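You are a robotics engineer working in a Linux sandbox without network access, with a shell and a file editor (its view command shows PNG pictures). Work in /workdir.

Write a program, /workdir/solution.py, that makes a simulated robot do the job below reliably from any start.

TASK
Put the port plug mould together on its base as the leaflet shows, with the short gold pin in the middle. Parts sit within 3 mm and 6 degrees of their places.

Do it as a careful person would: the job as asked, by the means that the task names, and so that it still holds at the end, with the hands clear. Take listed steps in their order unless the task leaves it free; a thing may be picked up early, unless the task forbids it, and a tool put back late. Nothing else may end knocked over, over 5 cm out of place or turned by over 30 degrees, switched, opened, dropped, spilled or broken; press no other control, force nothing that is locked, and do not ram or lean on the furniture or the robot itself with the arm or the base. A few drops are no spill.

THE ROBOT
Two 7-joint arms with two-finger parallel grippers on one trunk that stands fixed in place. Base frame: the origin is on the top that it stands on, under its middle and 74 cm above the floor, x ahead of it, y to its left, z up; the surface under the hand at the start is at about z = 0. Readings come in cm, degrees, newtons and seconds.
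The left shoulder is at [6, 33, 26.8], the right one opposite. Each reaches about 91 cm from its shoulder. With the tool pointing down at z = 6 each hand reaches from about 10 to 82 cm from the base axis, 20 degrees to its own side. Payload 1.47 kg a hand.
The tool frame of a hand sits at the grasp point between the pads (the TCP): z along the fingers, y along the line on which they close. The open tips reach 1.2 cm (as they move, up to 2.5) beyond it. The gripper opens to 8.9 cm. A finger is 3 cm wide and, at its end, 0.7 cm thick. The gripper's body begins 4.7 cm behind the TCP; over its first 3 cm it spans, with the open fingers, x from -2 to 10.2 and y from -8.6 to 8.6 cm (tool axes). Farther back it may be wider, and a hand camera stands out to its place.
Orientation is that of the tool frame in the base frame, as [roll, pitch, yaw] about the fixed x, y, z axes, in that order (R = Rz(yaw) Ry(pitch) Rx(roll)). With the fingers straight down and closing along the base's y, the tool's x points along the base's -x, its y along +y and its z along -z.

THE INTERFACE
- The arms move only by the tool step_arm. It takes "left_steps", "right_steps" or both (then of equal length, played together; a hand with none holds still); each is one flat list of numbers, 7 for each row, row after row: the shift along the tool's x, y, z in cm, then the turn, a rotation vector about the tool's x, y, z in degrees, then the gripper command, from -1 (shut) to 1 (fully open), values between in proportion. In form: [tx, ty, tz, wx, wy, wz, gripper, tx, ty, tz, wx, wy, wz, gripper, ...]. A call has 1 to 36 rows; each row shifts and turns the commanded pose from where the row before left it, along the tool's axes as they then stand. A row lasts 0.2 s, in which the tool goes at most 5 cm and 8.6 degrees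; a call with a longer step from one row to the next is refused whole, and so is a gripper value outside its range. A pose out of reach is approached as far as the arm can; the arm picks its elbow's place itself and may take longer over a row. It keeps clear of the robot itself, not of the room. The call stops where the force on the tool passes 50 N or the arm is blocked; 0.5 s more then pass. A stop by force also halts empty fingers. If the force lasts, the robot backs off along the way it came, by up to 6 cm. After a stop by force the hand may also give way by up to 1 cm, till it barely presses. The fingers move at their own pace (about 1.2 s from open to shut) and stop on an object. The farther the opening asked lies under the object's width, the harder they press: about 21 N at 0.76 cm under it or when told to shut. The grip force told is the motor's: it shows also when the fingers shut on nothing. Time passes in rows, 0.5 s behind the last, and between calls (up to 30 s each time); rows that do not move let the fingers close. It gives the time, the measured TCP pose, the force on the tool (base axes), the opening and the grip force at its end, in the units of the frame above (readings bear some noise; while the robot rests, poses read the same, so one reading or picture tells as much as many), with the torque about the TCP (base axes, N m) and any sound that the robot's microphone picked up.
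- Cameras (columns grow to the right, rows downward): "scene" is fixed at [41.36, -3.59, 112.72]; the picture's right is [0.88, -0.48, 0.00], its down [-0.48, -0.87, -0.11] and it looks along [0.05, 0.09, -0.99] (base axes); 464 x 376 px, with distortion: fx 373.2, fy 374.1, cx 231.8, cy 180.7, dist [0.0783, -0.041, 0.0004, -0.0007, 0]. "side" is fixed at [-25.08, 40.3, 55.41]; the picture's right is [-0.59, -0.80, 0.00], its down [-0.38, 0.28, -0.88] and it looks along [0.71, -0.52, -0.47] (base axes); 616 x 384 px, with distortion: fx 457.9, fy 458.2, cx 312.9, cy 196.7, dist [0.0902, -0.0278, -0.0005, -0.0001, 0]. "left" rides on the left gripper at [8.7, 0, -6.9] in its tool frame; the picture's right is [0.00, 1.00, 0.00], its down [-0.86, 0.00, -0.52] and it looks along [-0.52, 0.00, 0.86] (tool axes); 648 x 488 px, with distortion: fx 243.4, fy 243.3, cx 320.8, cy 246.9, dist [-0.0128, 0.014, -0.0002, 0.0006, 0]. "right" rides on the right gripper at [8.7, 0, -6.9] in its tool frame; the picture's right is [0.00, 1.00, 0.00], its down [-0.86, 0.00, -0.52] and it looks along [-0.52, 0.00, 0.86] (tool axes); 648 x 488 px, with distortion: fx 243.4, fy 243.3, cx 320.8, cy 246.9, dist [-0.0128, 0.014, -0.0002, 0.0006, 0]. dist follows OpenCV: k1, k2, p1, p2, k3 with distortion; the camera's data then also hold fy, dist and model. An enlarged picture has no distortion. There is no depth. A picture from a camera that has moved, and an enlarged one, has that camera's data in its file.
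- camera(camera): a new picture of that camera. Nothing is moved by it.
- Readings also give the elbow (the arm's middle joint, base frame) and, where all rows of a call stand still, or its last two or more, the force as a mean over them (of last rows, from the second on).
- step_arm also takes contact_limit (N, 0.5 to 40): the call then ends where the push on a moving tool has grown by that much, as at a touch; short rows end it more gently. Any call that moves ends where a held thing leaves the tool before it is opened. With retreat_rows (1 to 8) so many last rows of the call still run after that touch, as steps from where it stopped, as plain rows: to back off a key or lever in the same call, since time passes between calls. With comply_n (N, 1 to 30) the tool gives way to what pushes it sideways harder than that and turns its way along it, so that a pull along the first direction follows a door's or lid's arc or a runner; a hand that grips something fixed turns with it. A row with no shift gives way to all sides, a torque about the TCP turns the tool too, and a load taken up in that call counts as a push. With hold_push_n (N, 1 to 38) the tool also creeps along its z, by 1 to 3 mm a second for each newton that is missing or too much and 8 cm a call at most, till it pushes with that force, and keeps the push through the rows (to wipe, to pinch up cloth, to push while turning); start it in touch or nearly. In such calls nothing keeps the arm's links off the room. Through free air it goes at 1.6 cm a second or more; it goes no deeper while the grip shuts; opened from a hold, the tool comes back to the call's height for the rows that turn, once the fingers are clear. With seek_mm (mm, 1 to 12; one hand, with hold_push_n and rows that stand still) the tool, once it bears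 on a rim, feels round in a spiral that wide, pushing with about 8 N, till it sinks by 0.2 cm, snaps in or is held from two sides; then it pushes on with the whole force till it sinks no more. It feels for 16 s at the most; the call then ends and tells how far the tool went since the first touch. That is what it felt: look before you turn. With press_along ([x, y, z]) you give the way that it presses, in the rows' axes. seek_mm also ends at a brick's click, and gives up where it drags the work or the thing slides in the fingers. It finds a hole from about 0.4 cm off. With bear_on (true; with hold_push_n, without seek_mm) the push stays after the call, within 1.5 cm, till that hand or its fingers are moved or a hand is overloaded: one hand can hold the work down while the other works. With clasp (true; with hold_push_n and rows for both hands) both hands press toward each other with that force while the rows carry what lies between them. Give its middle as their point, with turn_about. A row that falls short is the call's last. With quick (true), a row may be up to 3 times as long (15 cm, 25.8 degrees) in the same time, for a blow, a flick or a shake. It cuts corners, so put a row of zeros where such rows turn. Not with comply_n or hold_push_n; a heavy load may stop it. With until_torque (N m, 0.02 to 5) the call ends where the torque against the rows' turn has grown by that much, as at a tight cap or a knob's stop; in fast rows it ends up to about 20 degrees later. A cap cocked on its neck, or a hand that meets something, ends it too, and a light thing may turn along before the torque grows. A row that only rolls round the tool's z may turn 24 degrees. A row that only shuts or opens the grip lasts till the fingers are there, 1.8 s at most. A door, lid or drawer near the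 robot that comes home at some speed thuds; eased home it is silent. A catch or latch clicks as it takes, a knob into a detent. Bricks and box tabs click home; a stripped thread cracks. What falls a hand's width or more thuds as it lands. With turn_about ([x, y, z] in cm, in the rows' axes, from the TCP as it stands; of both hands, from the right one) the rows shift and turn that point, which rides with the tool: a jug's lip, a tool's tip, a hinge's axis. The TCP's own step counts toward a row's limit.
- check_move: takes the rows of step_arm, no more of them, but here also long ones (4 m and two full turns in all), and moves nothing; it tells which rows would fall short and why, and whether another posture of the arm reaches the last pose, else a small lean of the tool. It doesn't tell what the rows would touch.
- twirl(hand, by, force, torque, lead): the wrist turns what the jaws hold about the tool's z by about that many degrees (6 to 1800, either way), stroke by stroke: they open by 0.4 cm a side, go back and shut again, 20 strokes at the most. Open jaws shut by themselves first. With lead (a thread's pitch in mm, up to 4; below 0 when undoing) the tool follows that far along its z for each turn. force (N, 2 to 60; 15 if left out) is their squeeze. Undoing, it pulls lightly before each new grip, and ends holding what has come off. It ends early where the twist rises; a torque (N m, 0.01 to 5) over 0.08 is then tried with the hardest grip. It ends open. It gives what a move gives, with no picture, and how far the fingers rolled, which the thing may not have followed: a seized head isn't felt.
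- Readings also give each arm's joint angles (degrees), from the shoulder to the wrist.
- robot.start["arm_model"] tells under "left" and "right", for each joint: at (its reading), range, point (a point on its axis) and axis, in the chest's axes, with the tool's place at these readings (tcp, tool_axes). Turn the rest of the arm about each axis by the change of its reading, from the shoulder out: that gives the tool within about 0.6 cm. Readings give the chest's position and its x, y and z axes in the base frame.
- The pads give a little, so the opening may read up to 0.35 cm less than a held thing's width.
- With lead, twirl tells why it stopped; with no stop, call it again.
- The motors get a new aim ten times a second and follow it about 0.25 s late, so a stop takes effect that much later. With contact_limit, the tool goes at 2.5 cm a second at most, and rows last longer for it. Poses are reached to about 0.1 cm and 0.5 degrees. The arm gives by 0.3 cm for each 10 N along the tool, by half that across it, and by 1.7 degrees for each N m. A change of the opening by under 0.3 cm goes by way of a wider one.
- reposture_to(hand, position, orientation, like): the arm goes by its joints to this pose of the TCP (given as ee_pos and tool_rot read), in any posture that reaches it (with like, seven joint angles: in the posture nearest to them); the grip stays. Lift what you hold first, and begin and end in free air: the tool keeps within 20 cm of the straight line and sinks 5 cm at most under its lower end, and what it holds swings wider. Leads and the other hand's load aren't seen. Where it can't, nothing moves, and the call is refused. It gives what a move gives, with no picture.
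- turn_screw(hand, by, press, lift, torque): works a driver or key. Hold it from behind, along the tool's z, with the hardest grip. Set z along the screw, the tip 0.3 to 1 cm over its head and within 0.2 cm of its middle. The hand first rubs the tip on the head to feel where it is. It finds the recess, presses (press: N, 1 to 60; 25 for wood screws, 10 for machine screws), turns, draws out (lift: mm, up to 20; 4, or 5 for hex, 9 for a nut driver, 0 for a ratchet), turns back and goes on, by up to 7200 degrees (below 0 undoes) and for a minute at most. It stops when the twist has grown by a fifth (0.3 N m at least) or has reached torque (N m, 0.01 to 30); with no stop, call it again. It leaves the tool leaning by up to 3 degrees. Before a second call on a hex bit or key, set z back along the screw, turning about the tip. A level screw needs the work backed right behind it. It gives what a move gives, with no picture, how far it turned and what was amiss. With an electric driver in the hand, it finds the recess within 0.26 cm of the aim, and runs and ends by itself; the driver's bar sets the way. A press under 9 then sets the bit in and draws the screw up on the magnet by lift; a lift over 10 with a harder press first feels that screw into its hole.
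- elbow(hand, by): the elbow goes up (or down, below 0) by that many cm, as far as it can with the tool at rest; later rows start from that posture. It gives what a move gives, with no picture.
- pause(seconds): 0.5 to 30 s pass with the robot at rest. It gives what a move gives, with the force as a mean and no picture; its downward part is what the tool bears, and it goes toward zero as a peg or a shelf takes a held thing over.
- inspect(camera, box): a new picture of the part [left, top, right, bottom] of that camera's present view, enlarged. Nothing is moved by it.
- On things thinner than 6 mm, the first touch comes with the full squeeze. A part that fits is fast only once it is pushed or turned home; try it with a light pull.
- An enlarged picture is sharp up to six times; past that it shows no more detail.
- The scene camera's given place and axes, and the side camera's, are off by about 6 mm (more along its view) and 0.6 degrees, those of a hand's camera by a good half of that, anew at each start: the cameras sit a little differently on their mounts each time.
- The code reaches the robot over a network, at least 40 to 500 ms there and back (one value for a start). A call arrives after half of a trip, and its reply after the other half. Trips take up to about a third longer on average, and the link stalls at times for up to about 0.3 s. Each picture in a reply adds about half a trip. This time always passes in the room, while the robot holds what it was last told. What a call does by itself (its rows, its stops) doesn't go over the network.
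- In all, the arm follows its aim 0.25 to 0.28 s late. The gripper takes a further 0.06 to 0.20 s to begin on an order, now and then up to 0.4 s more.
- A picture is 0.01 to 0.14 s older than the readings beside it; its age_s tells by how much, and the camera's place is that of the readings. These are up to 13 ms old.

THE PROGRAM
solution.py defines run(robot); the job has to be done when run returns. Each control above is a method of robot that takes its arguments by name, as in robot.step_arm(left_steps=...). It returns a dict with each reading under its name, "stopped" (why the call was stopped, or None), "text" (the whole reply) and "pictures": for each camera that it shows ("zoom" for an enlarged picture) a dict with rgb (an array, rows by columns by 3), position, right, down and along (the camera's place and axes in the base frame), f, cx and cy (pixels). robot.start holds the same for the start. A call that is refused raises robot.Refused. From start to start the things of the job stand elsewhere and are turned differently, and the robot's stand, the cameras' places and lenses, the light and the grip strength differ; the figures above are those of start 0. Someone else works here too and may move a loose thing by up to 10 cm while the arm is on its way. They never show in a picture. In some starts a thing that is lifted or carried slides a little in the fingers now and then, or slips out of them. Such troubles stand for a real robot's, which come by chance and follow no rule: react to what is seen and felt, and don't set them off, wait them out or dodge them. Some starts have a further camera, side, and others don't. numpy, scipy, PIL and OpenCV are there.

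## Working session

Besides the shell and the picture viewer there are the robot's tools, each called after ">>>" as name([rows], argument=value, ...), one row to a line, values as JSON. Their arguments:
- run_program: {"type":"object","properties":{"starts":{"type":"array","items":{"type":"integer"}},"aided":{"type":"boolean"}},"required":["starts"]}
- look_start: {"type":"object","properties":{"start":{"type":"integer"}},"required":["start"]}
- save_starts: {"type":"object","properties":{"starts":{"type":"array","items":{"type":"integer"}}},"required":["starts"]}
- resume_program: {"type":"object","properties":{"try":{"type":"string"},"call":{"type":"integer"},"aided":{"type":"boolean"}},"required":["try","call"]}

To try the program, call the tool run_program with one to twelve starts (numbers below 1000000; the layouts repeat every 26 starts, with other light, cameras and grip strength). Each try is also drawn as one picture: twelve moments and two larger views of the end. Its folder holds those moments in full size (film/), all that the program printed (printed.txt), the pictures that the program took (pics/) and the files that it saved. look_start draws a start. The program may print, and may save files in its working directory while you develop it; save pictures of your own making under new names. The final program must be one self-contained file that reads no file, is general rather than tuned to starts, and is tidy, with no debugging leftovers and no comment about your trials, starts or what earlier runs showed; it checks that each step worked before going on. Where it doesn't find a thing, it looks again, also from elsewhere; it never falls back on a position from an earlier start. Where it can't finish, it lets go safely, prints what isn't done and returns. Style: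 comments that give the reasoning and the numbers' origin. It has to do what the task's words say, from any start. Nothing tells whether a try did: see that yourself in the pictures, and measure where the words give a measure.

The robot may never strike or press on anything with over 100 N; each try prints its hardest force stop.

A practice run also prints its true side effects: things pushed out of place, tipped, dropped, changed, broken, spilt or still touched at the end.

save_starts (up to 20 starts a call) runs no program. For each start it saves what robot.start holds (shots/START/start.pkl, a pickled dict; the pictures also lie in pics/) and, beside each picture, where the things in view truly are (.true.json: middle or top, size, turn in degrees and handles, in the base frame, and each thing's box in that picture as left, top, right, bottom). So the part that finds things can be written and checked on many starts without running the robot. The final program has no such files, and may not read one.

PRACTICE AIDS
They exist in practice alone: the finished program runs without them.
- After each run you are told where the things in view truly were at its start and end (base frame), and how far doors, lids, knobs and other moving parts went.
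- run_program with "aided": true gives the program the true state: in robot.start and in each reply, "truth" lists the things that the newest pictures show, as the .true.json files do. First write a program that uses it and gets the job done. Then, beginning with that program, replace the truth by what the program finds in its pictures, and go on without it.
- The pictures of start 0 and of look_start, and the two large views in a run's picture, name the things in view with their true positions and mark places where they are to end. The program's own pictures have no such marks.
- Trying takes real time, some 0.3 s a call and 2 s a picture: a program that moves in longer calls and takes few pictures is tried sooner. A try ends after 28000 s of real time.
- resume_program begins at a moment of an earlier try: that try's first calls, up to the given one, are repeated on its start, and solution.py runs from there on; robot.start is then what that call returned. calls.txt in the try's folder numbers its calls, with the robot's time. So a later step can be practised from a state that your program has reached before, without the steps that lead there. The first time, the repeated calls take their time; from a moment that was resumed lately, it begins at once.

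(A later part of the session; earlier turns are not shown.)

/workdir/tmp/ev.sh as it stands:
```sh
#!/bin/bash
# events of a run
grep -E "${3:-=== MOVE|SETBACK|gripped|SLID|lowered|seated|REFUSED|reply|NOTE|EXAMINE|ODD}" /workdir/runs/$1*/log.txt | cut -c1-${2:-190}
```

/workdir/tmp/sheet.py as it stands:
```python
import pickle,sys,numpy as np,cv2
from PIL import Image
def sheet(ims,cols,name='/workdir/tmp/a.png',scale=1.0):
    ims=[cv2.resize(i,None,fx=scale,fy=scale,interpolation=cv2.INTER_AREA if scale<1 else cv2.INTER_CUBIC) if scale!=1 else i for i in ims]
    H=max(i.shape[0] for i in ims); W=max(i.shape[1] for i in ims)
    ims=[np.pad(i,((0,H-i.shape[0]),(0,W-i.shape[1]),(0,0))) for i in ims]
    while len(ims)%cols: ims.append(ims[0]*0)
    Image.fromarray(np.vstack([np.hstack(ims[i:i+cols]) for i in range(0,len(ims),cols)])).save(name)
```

```bash
cd /workdir; tmp/ev.sh 022_start1011 200 "=== MOVE|SETBACK|NOTE|heard|left -?0\.[0-9]+ of" | sed 's/ c[0-9]*\]/]/; s/ rest 0 tool.*) (/ (/; s/ rest 0 tool.*) / /' | cut -c1-170
```

```text
[40 t55] NOTE SURVEY None {}
[74 t75] === MOVE ejector plate left (67.09,9.79,-0.02 yaw91.3 lean0.0) seat
[91 t104] NOTE DROP ejector plate u0.24 (61.10,5.51,17.78 yaw-67.6 lean0.5)
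[92 t104]   reply {'heard': 'thud'}
[94 t110] SETBACK the ejector plate is not in the fingers
[104 t122] NOTE SURVEY ejector plate {'ejector plate': array([39.49,  0.47, 16.96])}
[108 t125] NOTE FOUND [('(61.13,5.40,-0.01 yaw112.5 lean0.0)', array([61.13,  5.4 ,  0.59]), 0, 0, 0.0)]
[108 t125] NOTE TRUTH ejector plate [61.1, 5.4, 0.6] tilt 0 yaw 113.0 [0.0, 1.2]
[108 t125] === MOVE ejector plate left (61.13,5.40,-0.01 yaw112.5 lean0.0) seat
[138 t168] lowered ejector plate (-0.00,0.04,1.51 yaw-0.0 lean0.1) off [-0.   -0.04] left -0.09 of 4.3 False [-0.5 -0.9  4.4]
[143 t175] === MOVE gold pin left (24.76,-14.53,2.53 yaw150.7 lean0.0) seat
[161 t202] NOTE DROP gold pin u1.00 (39.26,2.29,19.18 yaw0.1 lean0.2)
[162 t202]   reply {'heard': 'thud'}
[164 t206] SETBACK the gold pin is not in the fingers
[174 t219] NOTE SURVEY gold pin {'gold pin': array([39.52,  0.51, 20.75])}
[204 t258] NOTE FOUND [('(39.30,2.24,2.85 yaw-33.9 lean0.0)', array([39.3 ,  2.24,  5.65]), 0, 0, np.float64(2.85))]
[204 t258] NOTE TRUTH sprue puller [39.3, 2.3, 5.6] tilt 0 yaw 180.0 [2.8, 8.4]
[204 t258] === MOVE gold pin left (39.30,2.24,2.85 yaw-33.9 lean0.0) seat
[232 t298] lowered gold pin (0.02,0.04,2.34 yaw-0.3 lean0.2) off [0.02 0.02] left -0.00 of 0.4 False [ 2.4 -0.7  0.5]
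[237 t305] === MOVE ejector pin left (20.76,-12.41,2.53 yaw150.7 lean0.0) seat
[265 t343] lowered ejector pin (-2.02,0.05,2.30 yaw-0.1 lean0.3) off [ 0.02 -0.01] left -0.05 of 0.4 False [ 1.2 -0.8  1.7]
[271 t350] === MOVE ejector pin left (28.65,-16.86,2.59 yaw150.7 lean0.0) seat
[299 t389] lowered ejector pin (2.03,0.06,2.35 yaw-0.4 lean0.1) off [-0.02 -0.02] left -0.00 of 0.4 False [-0.2 -0.4  1.4]
[306 t395] === MOVE retainer plate right (85.85,-7.78,0.04 yaw15.4 lean0.0) ('put', '(43.57,14.40,0.00 yaw-20.0 lean0.0)')
[325 t426] NOTE DROP retainer plate u0.49 (69.46,9.35,25.37 yaw82.8 lean36.0)
[326 t426]   reply {'heard': 'thud'}
[328 t431] SETBACK the retainer plate is not in the fingers
[334 t436] NOTE SURVEY retainer plate {'retainer plate': array([43.92, 14.23, 17.31])}
[338 t444] NOTE FOUND [('(69.68,9.29,-0.01 yaw80.3 lean0.0)', array([69.68,  9.29,  0.49]), 0, 0, 0.0)]
[338 t444] NOTE TRUTH retainer plate [69.7, 9.4, 0.5] tilt 0 yaw -99.0 [0.0, 1.0]
[338 t444] === MOVE retainer plate left (69.68,9.29,-0.01 yaw80.3 lean0.0) seat
[369 t489] lowered retainer plate (0.01,0.05,2.79 yaw-0.3 lean0.0) off [ 0.02 -0.01] left 0.02 of 6.4 False [0.1 1.  4. ]
[374 t496] === MOVE spring left (1.27,-10.16,-0.00 yaw0.0 lean0.0) seat
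[404 t540] lowered spring (-3.70,0.05,3.72 yaw-0.0 lean0.2) off [-0.01 -0.04] left -0.08 of 2.1 True [ 0.   0.6 -0.6]
[409 t546] === MOVE spring right (12.53,21.88,-0.00 yaw-0.0 lean0.0) seat
[428 t577] NOTE DROP spring u0.27 (23.56,16.08,17.83 yaw-10.8 lean14.3)
[429 t577]   reply {'heard': 'thud'}
[431 t581] SETBACK the spring is not in the fingers
[441 t592] NOTE SURVEY spring {'spring': array([36.04,  0.49, 17.9 ])}
[470 t638] NOTE FOUND [('(21.41,18.44,0.75 yaw136.9 lean90.0)', array([22.11, 17.58,  0.75]), 1, 0, np.float64(0.0))]
[470 t638] NOTE TRUTH return spring [43.2, 0.6, 5.0] tilt 0 yaw 126.0 [3.8, 6.1]
[470 t638] NOTE TRUTH return spring [22.1, 17.6, 0.8] tilt 90 yaw -141.0 [-0.2, 1.8]
[470 t638] === MOVE spring right (21.41,18.44,0.75 yaw136.9 lean90.0) rest 1 tool (21.73,18.05,2.71 yaw-50.7 lean0.0) ('put', '(24.49,7.82,0.76 yaw60.0 lean90.0)')
[504 t691] NOTE SURVEY spacer block {'spacer block': array([18.54, -0.23,  2.27])}
[508 t695] NOTE FOUND [('(11.83,14.85,-0.04 yaw38.7 lean0.0)', array([11.83, 14.85,  2.26]), 0, 0, 0.0), ('(18.58,-0.18,-0.04 yaw47.9 lean0.0)', array([18.58, -0.18,  2.2
[508 t695] NOTE TRUTH spacer block [11.8, 14.8, 2.3] tilt 0 yaw -141.0 [0.0, 4.6]
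[508 t695] NOTE TRUTH spacer block [18.5, -0.2, 2.3] tilt 0 yaw -132.0 [0.0, 4.6]
[508 t695] === MOVE spring right (24.53,7.78,0.75 yaw56.7 lean90.0) rest 1 tool (24.68,8.02,3.17 yaw58.7 lean30.0) ('put', '(41.97,12.77,0.32 yaw160.0 lean0.0)')
[534 t727] SETBACK the locating ring has turned up in a new place
[552 t762] === MOVE spring right (22.01,6.83,-0.00 yaw-100.1 lean0.0) seat
[584 t804] lowered spring (3.65,-0.11,3.78 yaw-0.2 lean0.3) off [0.05 0.1 ] left -0.02 of 2.1 False [-1.  -0.6  6.3]
[589 t810] === MOVE spacer block right (18.58,-0.18,-0.04 yaw47.9 lean0.0) seat
[607 t844] NOTE DROP spacer block u0.59 (34.07,2.56,20.96 yaw19.3 lean0.4)
[610 t848] SETBACK the spacer block is not in the fingers
[620 t860] NOTE SURVEY spacer block {'spacer block': array([45.7 ,  0.46, 19.86])}
[647 t898] NOTE FOUND [('(11.83,14.85,-0.04 yaw38.7 lean0.0)', array([11.83, 14.85,  2.26]), 0, 0, 0.0), ('(37.27,13.86,1.30 yaw-101.6 lean90.0)', array([38.46, 11.89,  1
[647 t898] NOTE TRUTH spacer block [11.8, 14.8, 2.3] tilt 0 yaw -141.0 [0.0, 4.6]
[647 t898] NOTE TRUTH spacer block [38.5, 11.9, 1.3] tilt 90 yaw 32.0 [0.0, 2.6]
[647 t898] === MOVE spacer block left (11.83,14.85,-0.04 yaw38.7 lean0.0) seat
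[663 t937] SETBACK stopped in row 8 (left hand): the held thing left the tool; the commanded pose is now the measured one
[666 t941] NOTE SURVEY spacer block {'spacer block': array([11.64, 14.71, 18.11])}
[704 t981] NOTE FOUND [('(37.27,13.86,1.30 yaw-101.6 lean90.0)', array([38.46, 11.89,  1.3 ]), 1, 0, np.float64(0.0)), ('(9.80,17.76,1.30 yaw-112.1 lean90.0)', array([12.
[704 t981] NOTE TRUTH spacer block [12.1, 17.7, 1.3] tilt 90 yaw 158.0 [0.0, 2.6]
[704 t981] NOTE TRUTH spacer block [38.5, 11.9, 1.3] tilt 90 yaw 32.0 [0.0, 2.6]
[704 t981] === MOVE spacer block left (37.27,13.86,1.30 yaw-101.6 lean90.0) rest 1 tool (38.46,11.89,2.53 yaw31.1 lean0.0) ('put', '(52.14,13.61,1.30 yaw20.0 lean90.0)')
[753 t1041] NOTE SURVEY sprue bush {'sprue bush': array([34.57, 11.34,  2.3 ]), 'cavity plate': array([52.61, 24.06,  1.06])}
[783 t1078] NOTE FOUND [('(21.86,20.07,0.49 yaw-0.2 lean76.7)', array([24.1 , 20.06,  1.02]), 1, 2, 0)]
[783 t1078] NOTE TRUTH sprue bush [24.1, 20.0, 1.0] tilt 77 yaw -75.0 [-1.3, 3.3]
[783 t1078] === MOVE spacer block left (9.80,17.76,1.30 yaw-112.1 lean90.0) rest 1 tool (12.54,17.61,2.88 yaw-3.1 lean30.0) ('put', '(35.88,-11.11,0.00 yaw180.0 lean0.0)'
[807 t1122] SETBACK the hand fell short
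[825 t1153] === MOVE spacer block left (52.21,13.55,1.26 yaw-14.7 lean90.0) rest 1 tool (50.58,12.97,2.67 yaw-160.3 lean60.0) ('put', '(35.88,-11.11,0.00 yaw180.0 lean0.0
[856 t1204] === MOVE spacer block left (35.97,-11.06,-0.02 yaw-179.5 lean0.0) seat
[886 t1245] lowered spacer block (-6.18,0.04,1.47 yaw0.1 lean0.2) off [-0.03 -0.06] left -0.13 of 9.6 False [0.4 0.2 2. ]
[891 t1251] === MOVE spacer block left (35.73,14.12,1.26 yaw83.6 lean90.0) rest 1 tool (38.44,15.10,2.67 yaw-160.0 lean60.0) ('put', '(47.92,12.81,0.00 yaw160.0 lean0.0)'
[911 t1283] NOTE DROP spacer block u0.17 (38.68,15.12,17.98 yaw-160.0 lean58.3)
[912 t1283]   reply {'heard': 'thud'}
[916 t1292] SETBACK the spacer block is not in the fingers
[918 t1295] NOTE SURVEY spacer block {'spacer block': array([49.23, 12.35, 17.4 ])}
[1067 t1493] NOTE FOUND [('(27.06,18.90,0.00 yaw95.5 lean0.0)', array([27.06, 18.9 ,  2.3 ]), 0, 0, np.float64(0.0))]
[1067 t1493] NOTE TRUTH spacer block [27.1, 18.9, 2.3] tilt 0 yaw -84.0 [0.0, 4.6]
[1067 t1493] NOTE TRUTH spacer block [45.8, 0.4, 3.9] tilt 0 yaw 0.0 [1.6, 6.2]
[1067 t1493] === MOVE spacer block right (27.06,18.90,0.00 yaw95.5 lean0.0) seat
[1105 t1545] lowered spacer block (6.23,0.06,1.44 yaw0.0 lean0.1) off [-0.03 -0.06] left -0.16 of 9.6 False [0.2 0.2 0.4]
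[1110 t1551] NOTE SURVEY sprue bush {'sprue bush': array([24.14, 19.98,  1.11])}
[1140 t1595] NOTE FOUND [('(19.20,18.05,0.62 yaw-72.0 lean79.0)', array([19.89, 15.9 ,  1.06]), 1, 0, np.float64(0.0))]
[1140 t1595] NOTE TRUTH sprue bush [20.0, 15.8, 1.0] tilt 77 yaw 44.0 [-1.2, 3.2]
[1140 t1595] === MOVE core plate right (62.71,-10.78,0.07 yaw6.9 lean0.0) seat
[1171 t1642] lowered core plate (-0.03,-0.02,6.10 yaw0.1 lean0.1) off [0.03 0.02] left -0.10 of 5.0 False [-1.   0.1  2.1]
[1176 t1648] === MOVE core insert left (9.16,-11.21,0.00 yaw0.0 lean0.0) seat
[1207 t1694] lowered core insert (-2.02,0.03,7.08 yaw0.3 lean0.2) off [ 0.04 -0.01] left -0.06 of 2.0 False [ 0.1 -1.5  3.7]
[1212 t1700] === MOVE core insert left (8.80,-4.49,0.00 yaw0.0 lean0.0) seat
[1242 t1740] lowered core insert (1.91,0.02,7.14 yaw-0.1 lean0.1) off [ 0.06 -0.03] left -0.05 of 2.0 False [-1.5  1.6  5.1]
[1247 t1747] === MOVE cavity plate left (52.59,24.02,-0.00 yaw135.9 lean0.0) seat
[1264 t1772] NOTE DROP cavity plate u0.65 (45.61,7.73,17.20 yaw-15.7 lean0.1)
[1265 t1772]   reply {'heard': 'thud'}
[1267 t1777] SETBACK the cavity plate is not in the fingers
[1277 t1789] NOTE SURVEY cavity plate {'cavity plate': array([39.57,  0.49, 17.14])}
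[1281 t1793] NOTE FOUND [('(46.93,9.37,-0.01 yaw166.1 lean0.0)', array([46.93,  9.37,  1.09]), 0, 0, 0.0)]
[1281 t1793] NOTE TRUTH cavity plate [46.9, 9.4, 1.1] tilt 0 yaw 166.0 [0.0, 2.2]
[1281 t1793] === MOVE cavity plate left (46.93,9.37,-0.01 yaw166.1 lean0.0) drag
[1298 t1826] === MOVE cavity plate left (42.71,11.03,0.03 yaw165.7 lean0.0) seat
[1328 t1863] lowered cavity plate (-0.05,-0.09,7.98 yaw-0.1 lean0.0) off [0.05 0.09] left -0.02 of 3.2 False [0.3 0.8 7.1]
[1333 t1870] === MOVE cover plate left (45.73,-12.32,-0.11 yaw65.9 lean0.0) seat
[1350 t1896] NOTE DROP cover plate u0.28 (44.32,-8.85,17.70 yaw-82.6 lean0.3)
[1353 t1902] SETBACK the cover plate is not in the fingers
[1363 t1914] NOTE SURVEY cover plate {'cover plate': array([39.44,  0.48, 17.62])}
[1395 t1956] NOTE FOUND [('(41.30,-6.50,0.89 yaw-180.0 lean18.4)', array([41.3 , -6.69,  1.46]), 0, 18, 0)]
[1395 t1956] NOTE TRUTH cover plate [41.3, -6.7, 1.4] tilt 18 yaw 180.0 [0.0, 2.9]
[1395 t1956] SETBACK no way to take up the cover plate
[1396 t1987] SETBACK no way to take up the cover plate
[1397 t2018] SETBACK no way to take up the cover plate
[1398 t2049] SETBACK no way to take up the cover plate
[1399 t2080] SETBACK no way to take up the cover plate
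[1400 t2111] SETBACK no way to take up the cover plate
[1401 t2142] SETBACK no way to take up the cover plate
[1402 t2174] SETBACK no way to take up the cover plate
```

View /workdir/runs/022_start1011/film.png

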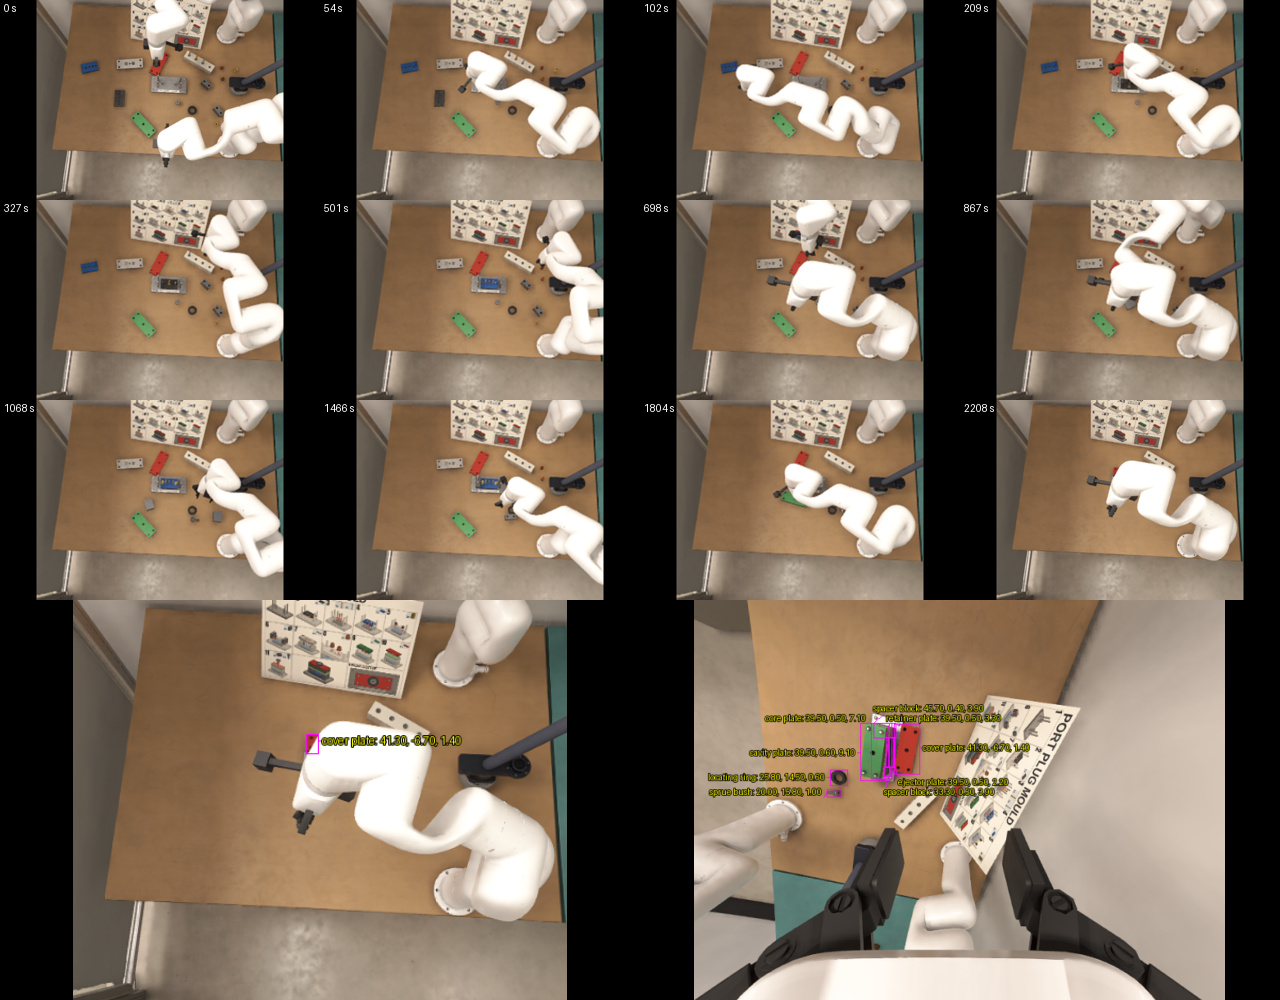

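```bash
cd /workdir; for s in 1002 1004 1007 1008 1009 1013 1024; do echo == $s; tmp/ev.sh 022_start$s 150 "NOTE DROP|heard" | sed 's/ c[0-9]*\]/]/' | paste -sd' ' | sed 's/\[[0-9]* t[0-9]*\] NOTE DROP/\n/g; s/\[[0-9]* t[0-9]*\]  *reply//g'; done; ls runs/022_start1011; tail -5 runs/022_start1011/calls.txt
```

```text
== 1002

 spring u1.00 (36.86,-0.49,17.96 yaw-0.0 lean0.6) 
 core insert u1.00 (41.99,-0.27,16.59 yaw0.4 lean0.3) 
 cavity plate u1.00 (40.51,-0.43,16.98 yaw0.0 lean0.1) 
 sprue bush u1.00 (40.39,-1.69,19.26 yaw30.3 lean1.7)  {'heard': 'thud'} 
 locating ring u1.00 (40.44,-0.52,19.35 yaw0.3 lean29.9)
== 1004

 ejector plate u1.00 (34.83,15.15,15.40 yaw-134.8 lean0.3) 
 ejector pin u0.30 (35.85,5.91,22.04 yaw34.0 lean0.1)  {'heard': 'thud'}
== 1007

 ejector plate u0.63 (54.39,-3.97,16.90 yaw14.8 lean0.1)
== 1008

 ejector plate u0.25 (57.89,35.10,18.33 yaw22.4 lean0.4)  {'heard': 'thud'} 
 spring u1.00 (35.92,15.81,16.39 yaw-134.8 lean14.9) 
 cavity plate u0.70 (40.75,17.61,17.72 yaw-112.6 lean0.2) 
 sprue bush u0.36 (17.27,12.00,21.38 yaw64.1 lean0.5)  {'heard': 'thud'} 
 locating ring u1.00 (34.55,13.35,17.48 yaw-14.9 lean0.3)
== 1009

 ejector plate u0.09 (16.69,-2.12,17.82 yaw12.7 lean0.3)  {'heard': 'thud'} 
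 gold pin u0.60 (56.52,2.25,21.01 yaw-10.7 lean0.8)  {'heard': 'thud'} 
 retainer plate u1.00 (50.54,-0.37,17.32 yaw-0.1 lean14.9) 
 spring u0.29 (72.02,-8.17,18.19 yaw-95.1 lean9.9)  {'heard': 'thud'} 
 spring u0.74 (55.12,-25.28,17.77 yaw-1.5 lean0.1)  {'heard': 'thud, thud'}  {'heard': 'thud, thud, thud, thud'}
== 1013

 ejector plate u0.45 (55.84,14.41,16.94 yaw-0.1 lean0.1)  {'heard': 'thud'} 
 ejector pin u0.56 (43.65,-3.37,22.38 yaw-6.8 lean0.8) 
 retainer plate u0.72 (49.45,8.36,17.57 yaw-5.5 lean0.4) 
 core plate u0.79 (53.98,-1.24,17.18 yaw-6.1 lean0.4) 
 core insert u0.94 (33.46,6.98,18.02 yaw37.4 lean11.2)  {'heard': 'thud'}  {'heard': 'thud'}
== 1024

 gold pin u0.85 (46.26,-2.23,20.87 yaw-6.9 lean0.7)  {'heard': 'thud'} 
 ejector pin u0.78 (42.64,-3.41,21.98 yaw-16.2 lean0.1)  {'heard': 'thud'}
calls.txt
film
film.png
fits
log.txt
pics
printed.txt
solution.py
state0108.pkl
state0204.pkl
state0338.pkl
state0470.pkl
state0508.pkl
state0647.pkl
state0704.pkl
state0783.pkl
state1067.pkl
state1140.pkl
state1281.pkl
state1395.pkl
1401 2142.5 s pause
1402 2173.7 s pause
1403 2204.8 s pause
1404 2206.0 s pause
1405 2208.0 s reposture_to
```

```bash
cd /workdir; F="=== MOVE|SETBACK|NOTE|EXAM|ODD"; for s in 1004 1007 1024; do echo == $s; tmp/ev.sh 022_start$s 200 "$F" | sed 's/ t[0-9]* c/ c/' | tail -n 24 | cut -c1-175 | awk '!s[substr($0,12,60)]++'; done
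```

```text
== 1004
[142 c40] NOTE FOUND [('(27.82,23.15,1.05 yaw28.9 lean16.1)', array([27.87, 22.99,  1.62]), 0, 16, np.float64(0.02))]
[142 c40] NOTE TRUTH ejector plate [27.9, 23.0, 1.6] tilt 16 yaw -151.0 [0.0, 3.2]
[142 c40] === MOVE ejector plate left (27.82,23.15,1.05 yaw28.9 lean16.1) rest 0 tool (28.02,22.52,3.35 yaw28.9 lean16.1) seat
[178 c43] === MOVE gold pin left (31.11,-0.58,2.53 yaw29.6 lean0.0) rest 0 tool (31.11,-0.58,8.81 yaw29.6 lean0.0) seat
[226 c47] === MOVE ejector pin left (35.01,1.54,2.53 yaw29.6 lean0.0) rest 0 tool (35.01,1.54,10.01 yaw29.6 lean0.0) seat
[244 c48] NOTE DROP ejector pin u0.30 (35.85,5.91,22.04 yaw34.0 lean0.1)
[247 c48] SETBACK the ejector pin is not in the fingers
[258 c50] NOTE SURVEY ejector pin {'ejector pin': array([36.1 , 15.57, 21.88])}
[265 c52] ODD ejector pin (33.17,-38.50,1.56 yaw117.8 lean83.6) 1.50
[279 c57] EXAMINE wide ejector pin (46.19,-44.13,0.74 yaw42.3 lean87.0) 0.80 3
[292 c62] EXAMINE wide ejector pin (38.59,3.28,0.63 yaw128.2 lean76.1) 1.39 4
[304 c68] EXAMINE close ejector pin (38.64,3.25,0.62 yaw128.2 lean76.7) 1.47 4 foot 0
[304 c68] NOTE FOUND [('(27.16,-2.90,2.53 yaw29.6 lean0.0)', array([27.16, -2.9 ,  5.93]), 0, 0, 2.6), ('(38.64,3.25,0.62 yaw128.2 lean76.7)', array([36.59,  5.85,  1.41]), 1,
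[304 c68] NOTE TRUTH ejector pin [36.6, 5.9, 1.4] tilt 77 yaw -143.0 [-0.1, 2.9]
[304 c68] NOTE TRUTH ejector pin [27.2, -2.8, 6.0] tilt 0 yaw -150.0 [2.6, 9.4]
[304 c72] === MOVE ejector pin right (27.16,-2.90,2.53 yaw29.6 lean0.0) rest 0 tool (27.16,-2.90,10.01 yaw14.6 lean0.0) seat
[338 c87] SETBACK no way to take up the ejector pin
[339 c101] SETBACK no way to take up the ejector pin
== 1007
[385 c113] NOTE SURVEY ejector plate {'ejector plate': array([54.97, -8.18,  1.69])}
[393 c115] ODD ejector plate (54.77,-7.91,0.58 yaw-12.6 lean15.3) 1.46
[406 c121] EXAMINE wide ejector plate (54.87,-8.25,1.11 yaw-15.6 lean11.7) 1.67 4
[418 c125] EXAMINE close ejector plate (54.87,-8.22,1.10 yaw164.6 lean11.6) 1.73 4 foot 0
[418 c125] NOTE FOUND [('(54.87,-8.22,1.10 yaw164.6 lean11.6)', array([54.98, -8.18,  1.69]), 0, 12, 0)]
[418 c125] NOTE TRUTH ejector plate [55.0, -8.2, 1.7] tilt 168 yaw -15.0 [0.0, 3.4]
[418 c126] === MOVE ejector plate right (54.87,-8.22,1.10 yaw164.6 lean11.6) rest 0 tool (55.51,-8.06,3.73 yaw-17.4 lean25.4) seat
[429 c127] SETBACK the ejector plate is not where it was
[430 c127] NOTE SURVEY ejector plate {'ejector plate': array([54.98, -8.18,  1.69])}
[439 c130] ODD ejector plate (54.62,-7.18,-0.34 yaw-14.0 lean14.0) 1.40
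[451 c136] EXAMINE wide ejector plate (54.85,-8.23,1.13 yaw-15.6 lean11.6) 1.67 4
[463 c141] EXAMINE close ejector plate (54.87,-8.24,1.11 yaw164.3 lean11.5) 1.59 4 foot 0.021162842891670586
[463 c141] NOTE FOUND [('(54.87,-8.24,1.11 yaw164.3 lean11.5)', array([54.98, -8.2 ,  1.7 ]), 0, 12, np.float64(0.02))]
[463 c142] === MOVE ejector plate right (54.87,-8.24,1.11 yaw164.3 lean11.5) rest 0 tool (55.50,-8.09,3.75 yaw-17.6 lean25.3) seat
[483 c146] ODD ejector plate (54.94,-8.21,1.16 yaw-17.3 lean9.1) 1.37
[496 c151] EXAMINE wide ejector plate (54.85,-8.23,1.11 yaw-15.5 lean11.7) 1.69 4
[508 c156] EXAMINE close ejector plate (54.86,-8.22,1.10 yaw164.6 lean11.4) 1.71 4 foot 0.014061912575606739
[508 c156] NOTE FOUND [('(54.86,-8.22,1.10 yaw164.6 lean11.4)', array([54.97, -8.18,  1.68]), 0, 11, np.float64(0.01))]
[508 c156] === MOVE ejector plate right (54.86,-8.22,1.10 yaw164.6 lean11.4) rest 0 tool (55.49,-8.08,3.73 yaw-17.2 lean25.3) seat
== 1024
[498 c119] NOTE FOUND [('(39.92,11.49,0.74 yaw-119.8 lean87.0)', array([41.61, 14.43,  0.56]), 1, 0, np.float64(0.0))]
[498 c119] NOTE TRUTH ejector pin [51.6, 0.6, 5.8] tilt 0 yaw -180.0 [2.4, 9.2]
[498 c119] NOTE TRUTH ejector pin [41.6, 14.4, 0.5] tilt 93 yaw 146.0 [-0.6, 1.7]
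[498 c120] === MOVE ejector pin left (39.92,11.49,0.74 yaw-119.8 lean87.0) rest 1 tool (41.56,14.35,2.82 yaw-119.8 lean60.0) ('put', '(31.63,-1.49,0.00 yaw120.0 lean0.0)')
[508 c122] SETBACK the ejector pin is not where it was
[509 c122] NOTE SURVEY ejector pin {'ejector pin': array([41.61, 14.43,  0.56])}
[517 c123] ODD ejector pin (-14.73,-4.62,0.18 yaw63.4 lean80.9) 1.37
[553 c139] EXAMINE wide ejector pin (-2.52,-4.05,0.00 yaw42.6 lean0.0) 0.74 3
[569 c180] EXAMINE wide ejector pin (55.29,4.51,1.63 yaw178.8 lean87.4) 0.90 4
[581 c187] EXAMINE close ejector pin (48.71,4.52,1.63 yaw1.7 lean87.7) 0.85 4 foot 0.9337227226483363
[581 c187] ODD ejector pin (103.62,-48.37,0.79 yaw-88.8 lean89.4) 1.30
[589 c189] ODD ejector pin (17.61,-40.32,-0.04 yaw37.6 lean76.4) 1.32
[595 c191] EXAMINE wide ejector pin (19.11,-26.00,-0.27 yaw-78.3 lean23.2) 0.78 2
[595 c192] ODD ejector pin (112.40,-29.44,0.58 yaw129.1 lean68.4) 1.38
[603 c194] ODD ejector pin (-5.84,-47.28,1.58 yaw167.4 lean64.5) 1.37
[613 c202] EXAMINE wide ejector pin (6.99,-47.78,1.61 yaw57.6 lean40.7) 1.21 1
[613 c203] ODD ejector pin (8.49,-26.61,1.24 yaw-20.0 lean73.5) 1.27
[614 c321] NOTE FOUND []
[614 c321] NOTE SURVEY ejector pin {}
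```

```bash
cd /workdir; cat tmp/show.py; tmp/ev.sh 022_start1013 170 "=== MOVE|SETBACK|NOTE|lowered|seated" | sed 's/ t[0-9]* c[0-9]*//' | awk '/DROP ejector pin/{f=1} f' | head -64
```

```text
import sys,glob,numpy as np
sys.path.insert(0,'/workdir/tmp')
from sheet import sheet
from PIL import Image
run=glob.glob(f'/workdir/runs/{sys.argv[1]}*')[0]; ims=[]
for n in sys.argv[2:]:
    fs=sorted(glob.glob(f'{run}/fits/{int(n):04d}_*.jpg'))
    if fs: ims.append(np.array(Image.open(fs[-1])))
    else:
        import os
        pics=[f for f in sorted(glob.glob(run+'/pics/*.png'),key=lambda f:int(os.path.basename(f).split('_')[0])) if not os.path.basename(f).startswith('000_')]
        pk=[int(os.path.basename(p)[:4]) for p in sorted(glob.glob(run+'/fits/*.pkl'))]
        ims.append(np.array(Image.open(pics[pk.index(int(n))]).convert('RGB')))
c=1 if len(ims)==1 else 2 if len(ims)<5 else 3 if len(ims)<10 else 4
sheet(ims,c,scale={1:1.3,2:0.9,3:0.7,4:0.55}[c])
[242] NOTE DROP ejector pin u0.56 (43.65,-3.37,22.38 yaw-6.8 lean0.8)
[245] SETBACK the ejector pin is not in the fingers
[249] seated ejector pin [ 0.02 -0.03  0.  ] 0.37142857142857144 70 0.5316456
[252] seated ejector pin [ 0.03  0.05 -0.  ] 0.24324324324324326 74 0.6969697
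[255] seated ejector pin [0.   0.04 0.  ] 0.39705882352941174 68 0.25373134
[256] seated gold pin [-0.03 -0.02 -0.  ] 0.9459459459459459 74 1.0
[256] NOTE SURVEY ejector pin {'ejector pin': array([51.5 ,  0.55, 22.1 ])}
[288] NOTE FOUND [('(25.43,-1.31,2.52 yaw149.2 lean0.0)', array([25.43, -1.31,  5.92]), 0, 0, 2.6), ('(44.15,-8.37,0.74 yaw1.7 lean87.0)', array([40.76, -8.47,  
[288] NOTE TRUTH ejector pin [40.8, -8.5, 0.6] tilt 93 yaw -86.0 [-0.6, 1.7]
[288] NOTE TRUTH ejector pin [25.5, -1.3, 6.0] tilt 0 yaw 149.0 [2.6, 9.4]
[288] === MOVE ejector pin left (25.43,-1.31,2.52 yaw149.2 lean0.0) rest 0 tool (25.43,-1.31,10.01 yaw-120.8 lean0.0) seat
[318] lowered ejector pin (-2.01,-0.08,2.35 yaw-0.1 lean0.2) off [0.02 0.05] left 0.02 of 0.4 False [0.2 1.2 1.6]
[323] seated ejector pin [ 0.01 -0.04  0.  ] 0.8857142857142857 70 0.7692308
[324] seated gold pin [-0.03 -0.02 -0.  ] 0.9019607843137255 51 0.875
[324] === MOVE ejector pin left (44.15,-8.39,0.74 yaw1.6 lean87.0) rest 1 tool (41.10,-8.48,3.15 yaw-178.4 lean30.0) ('put', '(53.57,26.51,0.00 yaw-120.0 lean0.0
[358] === MOVE ejector pin left (53.49,26.34,-0.00 yaw-120.2 lean0.0) rest 0 tool (53.49,26.34,7.41 yaw-105.2 lean0.0) seat
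[386] lowered ejector pin (1.97,-0.05,2.39 yaw-0.1 lean0.3) off [-0.02  0.01] left 0.04 of 0.4 False [ 0.7 -0.8  3. ]
[391] seated ejector pin [0.02 0.02 0.  ] 0.9090909090909091 66 0.6849315
[392] seated gold pin [-0.02 -0.03 -0.  ] 0.9393939393939394 66 0.9516129
[393] seated ejector pin [-0.01 -0.04  0.  ] 0.958904109589041 73 0.85897434
[393] === MOVE retainer plate right (84.63,-18.92,-0.04 yaw133.4 lean0.0) rest 0 tool (84.10,-18.35,2.66 yaw-46.6 lean60.0) ('put', '(41.48,26.44,0.00 yaw160.0 l
[424] === MOVE retainer plate right (41.46,26.41,-0.00 yaw160.0 lean0.0) rest 0 tool (41.46,26.41,2.37 yaw-20.0 lean0.0) seat
[442] NOTE DROP retainer plate u0.72 (49.45,8.36,17.57 yaw-5.5 lean0.4)
[445] SETBACK the retainer plate is not in the fingers
[449] seated retainer plate [ 0.01 -0.   -0.04] 0.38 100 0.06153846
[452] seated retainer plate [-0.09 -0.02 -0.09] 0.25806451612903225 124 0.06557377
[455] seated retainer plate [-0.01  0.   -0.03] 0.3141025641025641 156 0.025210084
[456] seated gold pin [-0.03 -0.02 -0.  ] 0.918918918918919 74 1.0
[457] seated ejector pin [-0.02 -0.04  0.  ] 0.9696969696969697 66 0.6712329
[458] seated ejector pin [-0.02  0.06  0.  ] 0.9864864864864865 74 0.76623374
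[458] NOTE SURVEY retainer plate {'retainer plate': array([49.5 ,  0.51, 16.9 ])}
[490] NOTE FOUND [('(50.38,5.85,1.66 yaw15.3 lean24.7)', array([50.38,  6.06,  2.12]), 0, 25, 0)]
[490] NOTE TRUTH retainer plate [50.4, 6.1, 2.1] tilt 156 yaw -165.0 [0.0, 4.3]
[490] === MOVE retainer plate right (50.38,5.85,1.66 yaw15.3 lean24.7) rest 0 tool (48.37,6.46,4.47 yaw23.4 lean26.4) ('put', '(41.45,26.42,0.00 yaw-120.0 lean0.
[496] SETBACK the core insert has turned up in a new place
[497] === MOVE retainer plate right (50.38,5.85,1.66 yaw15.3 lean24.7) rest 0 tool (48.37,6.46,4.47 yaw23.4 lean26.4) ('put', '(41.45,26.42,0.00 yaw-120.0 lean0
[534] NOTE SURVEY locating ring {'locating ring': array([31.65, 18.16,  0.57])}
[538] NOTE FOUND [('(31.64,18.03,-0.00 yaw0.0 lean0.0)', array([31.64, 18.03,  0.57]), 0, 0, 0.0)]
[538] NOTE TRUTH locating ring [31.7, 18.1, 0.6] tilt 0 yaw 99.0 [0.0, 1.1]
[538] === MOVE retainer plate right (41.46,26.40,-0.01 yaw-119.9 lean0.0) rest 0 tool (41.46,26.40,2.37 yaw60.1 lean0.0) seat
[566] lowered retainer plate (0.03,-0.15,8.56 yaw0.0 lean0.2) off [-0.03  0.09] left 5.82 of 6.4 False [-0.3 -0.1  0. ]
[568] lowered retainer plate (-0.06,-0.06,5.69 yaw-0.1 lean0.1) off [0.06 0.01] left 2.95 of 6.4 True [-2.4 -2.1 -1. ]
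[572] lowered retainer plate (-0.06,-0.05,5.69 yaw-0.1 lean0.0) off [ 0.06 -0.  ] left 2.95 of 6.4 True [-1.3 -1.7  0. ]
[576] lowered retainer plate (-0.05,-0.05,2.77 yaw0.0 lean0.2) off [ 0.06 -0.  ] left 0.03 of 6.4 True [-4.5 -0.6  2.8]
[581] seated retainer plate [-0.04  0.01  0.04] 0.944954128440367 109 1.0
[581] === MOVE spring right (21.45,17.82,0.00 yaw-0.0 lean0.0) rest 0 tool (21.45,17.82,3.39 yaw30.0 lean0.0) seat
[609] lowered spring (-3.66,-0.01,5.40 yaw-0.0 lean0.2) off [-0.04 -0.  ] left 1.60 of 2.1 False [-0.1 -0.5  0.5]
[611] lowered spring (-3.65,-0.05,3.82 yaw-0.1 lean0.3) off [-0.06  0.05] left 0.02 of 2.1 False [-0.1 -1.4  4.5]
[616] seated spring [ 0.04 -0.05  0.  ] 0.8484848484848485 99 1.0
[616] === MOVE spring right (19.26,11.79,-0.00 yaw-0.0 lean0.0) rest 0 tool (19.26,11.79,3.39 yaw45.0 lean0.0) seat
[644] lowered spring (3.66,-0.04,5.40 yaw-0.0 lean0.1) off [0.04 0.05] left 1.60 of 2.1 False [-1.2 -0.5 -0.8]
[646] lowered spring (3.62,0.00,3.84 yaw-0.0 lean0.0) off [ 0.08 -0.  ] left 0.04 of 2.1 False [-3.3 -2.5  7.3]
[651] seated spring [-0.03 -0.   -0.  ] 0.9090909090909091 77 0.875
[651] === MOVE spacer block right (48.60,14.41,-0.04 yaw25.5 lean0.0) rest 0 tool (48.60,14.41,5.39 yaw25.5 lean0.0) seat
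[679] lowered spacer block (-6.20,0.06,10.78 yaw-0.1 lean0.2) off [-0.01 -0.04] left 9.18 of 9.6 False [-0.6 -0.1  0. ]
[681] lowered spacer block (-6.17,-0.03,1.52 yaw-0.2 lean0.1) off [-0.04  0.03] left -0.08 of 9.6 False [ 1.  -0.9  3.6]
[686] seated spacer block [ 0.01  0.   -0.02] 0.8441558441558441 77 1.0
[686] === MOVE spacer block left (10.99,-6.86,-0.02 yaw109.1 lean0.0) rest 0 tool (10.99,-6.86,5.39 yaw-70.9 lean0.0) seat
[716] lowered spacer block (6.24,0.04,10.68 yaw-0.2 lean0.1) off [-0.04 -0.04] left 9.08 of 9.6 False [-1.1 -0.2  0.2]
[718] lowered spacer block (6.21,0.06,1.57 yaw-0.2 lean0.1) off [-0.01 -0.07] left -0.03 of 9.6 False [-4.   3.2  5.9]
[723] seated spacer block [-0.04  0.03 -0.02] 0.8611111111111112 72 1.0
[723] === MOVE core plate right (68.46,-12.46,-0.04 yaw150.4 lean0.0) rest 0 tool (68.45,-12.45,2.49 yaw-29.6 lean0.0) seat
[741] NOTE DROP core plate u0.79 (53.98,-1.24,17.18 yaw-6.1 lean0.4)
[744] SETBACK the core plate is not in the fingers
```

```bash
cd /workdir; tmp/ev.sh 022_start1013 160 "=== MOVE|SETBACK|NOTE|lowered|seated" | sed 's/ t[0-9]* c[0-9]*//' | awk '/DROP core plate/{f=1} f' | head -26; echo; awk -F'[][ ]' '$2>=418 && $2<=429' runs/022_start1007/log.txt | grep -E "ejector|SETB" | cut -c1-150 | tail -9;  echo; awk -F'[][ ]' '$2>=499 && $2<=508' runs/022_start1024/log.txt | grep -E "pin|SETB|rows|swing" | cut -c1-150 | tail -16;  tmp/ev.sh 022_start1024 200 "SETBACK|NOTE|EXAM|ODD|=== MOVE" | tail -n 42 | head -19 | cut -c1-150
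```

```text
[741] NOTE DROP core plate u0.79 (53.98,-1.24,17.18 yaw-6.1 lean0.4)
[744] SETBACK the core plate is not in the fingers
[748] seated core plate [-0.04 -0.01 -0.15] 0.30493273542600896 223 0.19565217
[751] seated core plate [ 0.05  0.04 -0.11] 0.24015748031496062 254 0.30869564
[754] seated core plate [ 0.03 -0.    0.03] 0.14285714285714285 238 0.2672414
[754] NOTE SURVEY core plate {'core plate': array([49.53,  0.43, 16.88])}
[789] NOTE FOUND [('(50.30,-9.74,1.21 yaw174.3 lean0.1)', array([50.3 , -9.74,  2.11]), 0, 0, np.float64(1.2))]
[789] NOTE TRUTH core plate [50.3, -9.7, 2.1] tilt 180 yaw 174.0 [1.2, 3.0]
[789] === MOVE core plate right (50.30,-9.74,1.21 yaw174.3 lean0.1) rest 0 tool (50.29,-9.74,3.70 yaw-5.7 lean0.1) seat
[818] lowered core plate (-0.02,-0.04,10.71 yaw-0.2 lean0.2) off [0.03 0.04] left 4.51 of 5.0 False [ 0.7 -0.6  1. ]
[820] lowered core plate (-0.07,-0.02,6.18 yaw-0.2 lean0.1) off [0.08 0.02] left -0.02 of 5.0 False [ 1.4 -0.3  5.8]
[825] seated core plate [ 0.01  0.05 -0.01] 0.6283185840707964 226 0.978355
[825] === MOVE core insert right (53.36,12.66,-0.00 yaw-0.0 lean0.0) rest 0 tool (53.36,12.66,3.63 yaw-0.0 lean0.0) seat
[853] lowered core insert (-1.93,0.02,8.61 yaw-0.2 lean0.3) off [0.01 0.02] left 1.42 of 2.0 False [-0.4  0.2 -0.7]
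[855] lowered core insert (-1.99,0.01,8.01 yaw-0.2 lean0.3) off [0.07 0.03] left 0.82 of 2.0 True [-0.6 -0.1  0. ]
[859] lowered core insert (-1.99,-0.10,7.95 yaw-0.1 lean0.4) off [0.05 0.12] left 0.76 of 2.0 True [-0.5  0.6  0.7]
[863] lowered core insert (-1.91,0.12,7.93 yaw-0.1 lean0.4) off [-0.03 -0.1 ] left 0.74 of 2.0 True [1.  1.2 0.3]
[867] lowered core insert (-1.94,0.17,7.87 yaw-0.1 lean0.3) off [-0.   -0.14] left 0.68 of 2.0 True [0.4 1.4 0. ]
[871] lowered core insert (-1.87,0.10,7.84 yaw-0.1 lean0.2) off [-0.07 -0.06] left 0.65 of 2.0 True [ 2.7  1.  -0.1]
[875] lowered core insert (-1.89,0.05,7.82 yaw-0.1 lean0.3) off [-0.05 -0.02] left 0.63 of 2.0 True [0.9 0.8 0.2]
[879] lowered core insert (-1.89,-0.06,7.81 yaw-0.1 lean0.2) off [-0.03  0.11] left 0.62 of 2.0 True [-0.1  0.   0. ]
[883] lowered core insert (-1.95,0.13,7.80 yaw-0.1 lean0.2) off [ 0.01 -0.09] left 0.61 of 2.0 True [ 0.   1.  -0.2]
[885] SETBACK the core insert doesn't go home
[896] SETBACK the core insert has swung, so the hand's way must be checked again
[899] NOTE DROP core insert u0.94 (33.46,6.98,18.02 yaw37.4 lean11.2)
[902] SETBACK the core insert is not in the fingers

[427 t668 c127] fit ejector_plate [427] (45.63,18.31,-0.03 yaw121.0 lean0.0) d [-0.18 -0.25 -0.03] [-0.   -0.    0.98] share 0.49 n49
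[427 t668 c127] fit ejector_plate [427] (46.15,19.29,-0.05 yaw107.0 lean0.0) d [ 0.01 -0.25 -0.05] [-0.   -0.    2.02] share 0.09 n53
[427 t668 c127] fit ejector_plate [427] (45.52,17.35,-0.01 yaw130.7 lean0.0) d [ 0.03  0.1  -0.01] [-0.   -0.    0.68] share 0.00 n0
[428 t668 c127] fit ejector_plate [428] (54.85,-8.41,-0.00 yaw168.2 lean0.0) d [-0.13  0.03 -0.  ] [-0.   -0.   -1.76] share 0.13 n187
[428 t668 c127] fit ejector_plate [428] (56.73,-8.84,0.03 yaw165.9 lean0.0) d [ 0.07 -0.06  0.03] [-0.    0.    0.94] share 0.14 n205
[429 t668 c127] fit ejector_plate [429] (45.51,20.38,-0.03 yaw85.8 lean0.0) d [ 0.01 -0.1  -0.03] [ 0.   -0.    0.82] share 0.28 n83
[429 t668 c127] fit ejector_plate [429] (45.70,21.06,0.00 yaw85.0 lean0.0) d [0. 0. 0.] [0. 0. 0.] share 0.00 n0
[429 t668 c127] fit ejector_plate [429] (45.06,19.92,-0.01 yaw104.9 lean0.0) d [ 0.15  0.04 -0.01] [-0.   -0.   -0.08] share 0.00 n0
[429 t668 c127] SETBACK the ejector plate is not where it was

[499 t686 c120] rows l n1  (47.58,26.16,12.91 yaw62.4 lean27.9) off [-0.01  0.02 -0.01] [ 0.21  0.19 -0.18] F [-0.9, 0.5, 0.4] w 2.29 q [ -2   9  -1 1
[500 t690 c120] swing l x1 (41.59,14.34,17.32 yaw-119.9 lean60.2) off [ 0.03 -0.01  0.  ] q [ -18   13   19  124   47   83 -141] dq [ 3  0 -3  0  0  1
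[502 t691 c120] fit ejector_pin [502] (39.78,11.55,0.74 yaw-119.7 lean87.0) d [-0.14  0.07  0.  ] [0.   0.   0.16] share 0.37 n89
[503 t691 c121] fit ejector_pin [503] (39.97,11.47,0.74 yaw-116.7 lean87.0) d [ 0.15 -0.06  0.  ] [-0.    0.    0.15] share 0.46 n89
[503 t691 c121] fit ejector_pin [503] (39.54,11.35,0.74 yaw-120.7 lean87.0) d [0.16 0.02 0.  ] [0.   0.   2.16] share 0.53 n87
[503 t691 c121] fit ejector_pin [503] (39.98,11.53,0.74 yaw-123.9 lean87.0) d [-0.04  0.08 -0.  ] [-0.    0.   -1.05] share 0.44 n89
[504 t691 c121] fit pin_rack [504] (25.23,-11.56,-0.09 yaw-0.0 lean0.0) d [-0.02 -0.11 -0.09] [ 0. -0.  0.] share 0.86 n240
[505 t691 c121] fit ejector_pin [505] (18.81,-11.49,2.51 yaw-0.0 lean0.0) d [0. 0. 0.] [0. 0. 0.] share 0.00 n0
[506 t691 c121] fit ejector_pin [506] (22.98,-11.56,2.51 yaw-0.0 lean0.0) d [0. 0. 0.] [0. 0. 0.] share 0.00 n0
[507 t691 c121] fit ejector_pin [507] (27.09,-11.60,2.51 yaw-0.0 lean0.0) d [-0.07 -0.1   0.  ] [ 0. -0. -0.] share 0.00 n0
[507 t691 c121] fit ejector_pin [507] (27.85,-11.50,2.51 yaw-0.0 lean0.0) d [0. 0. 0.] [0. 0. 0.] share 0.00 n0
[507 t691 c121] fit ejector_pin [507] (27.35,-11.53,2.51 yaw-0.0 lean0.0) d [-0.01 -0.03  0.  ] [0. 0. 0.] share 0.00 n0
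[508 t691 c121] fit ejector_pin [508] (31.72,-11.82,2.51 yaw-0.0 lean0.0) d [-0.07  0.04 -0.  ] [-0. -0.  0.] share 0.16 n44
[508 t691 c121] fit ejector_pin [508] (32.29,-11.77,2.50 yaw-0.0 lean0.0) d [ 0.08  0.03 -0.  ] [-0.  0. -0.] share 0.18 n44
[508 t691 c122] fit ejector_pin [508] (31.97,-11.80,2.51 yaw-0.0 lean0.0) d [-0.01  0.   -0.  ] [ 0. -0.  0.] share 0.16 n44
[508 t691 c122] SETBACK the ejector pin is not where it was
[346 t455 c67] SETBACK the ejector pin is not in the fingers
[358 t468 c70] NOTE SURVEY ejector pin {'ejector pin': array([47.43,  0.51, 21.92])}
[366 t473 c71] ODD ejector pin (90.97,-48.90,0.51 yaw-88.9 lean89.9) 1.47
[378 t493 c78] EXAMINE wide ejector pin (51.42,4.21,1.47 yaw-180.0 lean89.3) 0.96 4
[390 t513 c85] EXAMINE close ejector pin (50.44,4.59,1.71 yaw-0.2 lean89.8) 0.98 4 foot 1.0092095945901156
[390 t513 c85] ODD ejector pin (26.84,-1.51,1.45 yaw117.2 lean79.3) 1.47
[402 t536 c92] EXAMINE wide ejector pin (25.63,-1.69,0.74 yaw121.0 lean87.0) 1.47 4
[414 t557 c97] EXAMINE close ejector pin (25.61,-1.70,0.74 yaw120.9 lean87.0) 1.65 4 foot 0.0
[414 t557 c97] NOTE FOUND [('(25.61,-1.70,0.74 yaw120.9 lean87.0)', array([27.35, -4.61,  0.56]), 1, 0, np.float64(0.0))]
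[414 t557 c97] NOTE TRUTH ejector pin [51.6, 0.6, 5.8] tilt 0 yaw -180.0 [2.4, 9.2]
[414 t557 c97] NOTE TRUTH ejector pin [27.4, -4.6, 0.6] tilt 93 yaw 28.0 [-0.6, 1.7]
[414 t557 c98] === MOVE ejector pin left (25.61,-1.70,0.74 yaw120.9 lean87.0) rest 1 tool (27.35,-4.61,2.69 yaw120.9 lean0.0) ('put', '(39.94,11.57,0.
[453 t621 c103] === MOVE ejector pin left (39.91,11.46,0.74 yaw-117.0 lean87.0) rest 1 tool (41.41,14.41,2.82 yaw-117.0 lean60.0) ('put', '(31.63,-1.4
[465 t628 c105] SETBACK the ejector pin is not where it was
[466 t632 c105] NOTE SURVEY ejector pin {'ejector pin': array([41.45, 14.49,  0.56])}
[474 t638 c106] ODD ejector pin (107.17,-51.18,-0.09 yaw145.3 lean74.9) 1.48
[486 t657 c113] EXAMINE wide ejector pin (39.91,11.48,0.74 yaw-119.8 lean87.0) 1.55 4
[498 t678 c119] EXAMINE close ejector pin (39.92,11.49,0.74 yaw-119.8 lean87.0) 1.57 4 foot 0.0
[498 t678 c119] NOTE FOUND [('(39.92,11.49,0.74 yaw-119.8 lean87.0)', array([41.61, 14.43,  0.56]), 1, 0, np.float64(0.0))]
```

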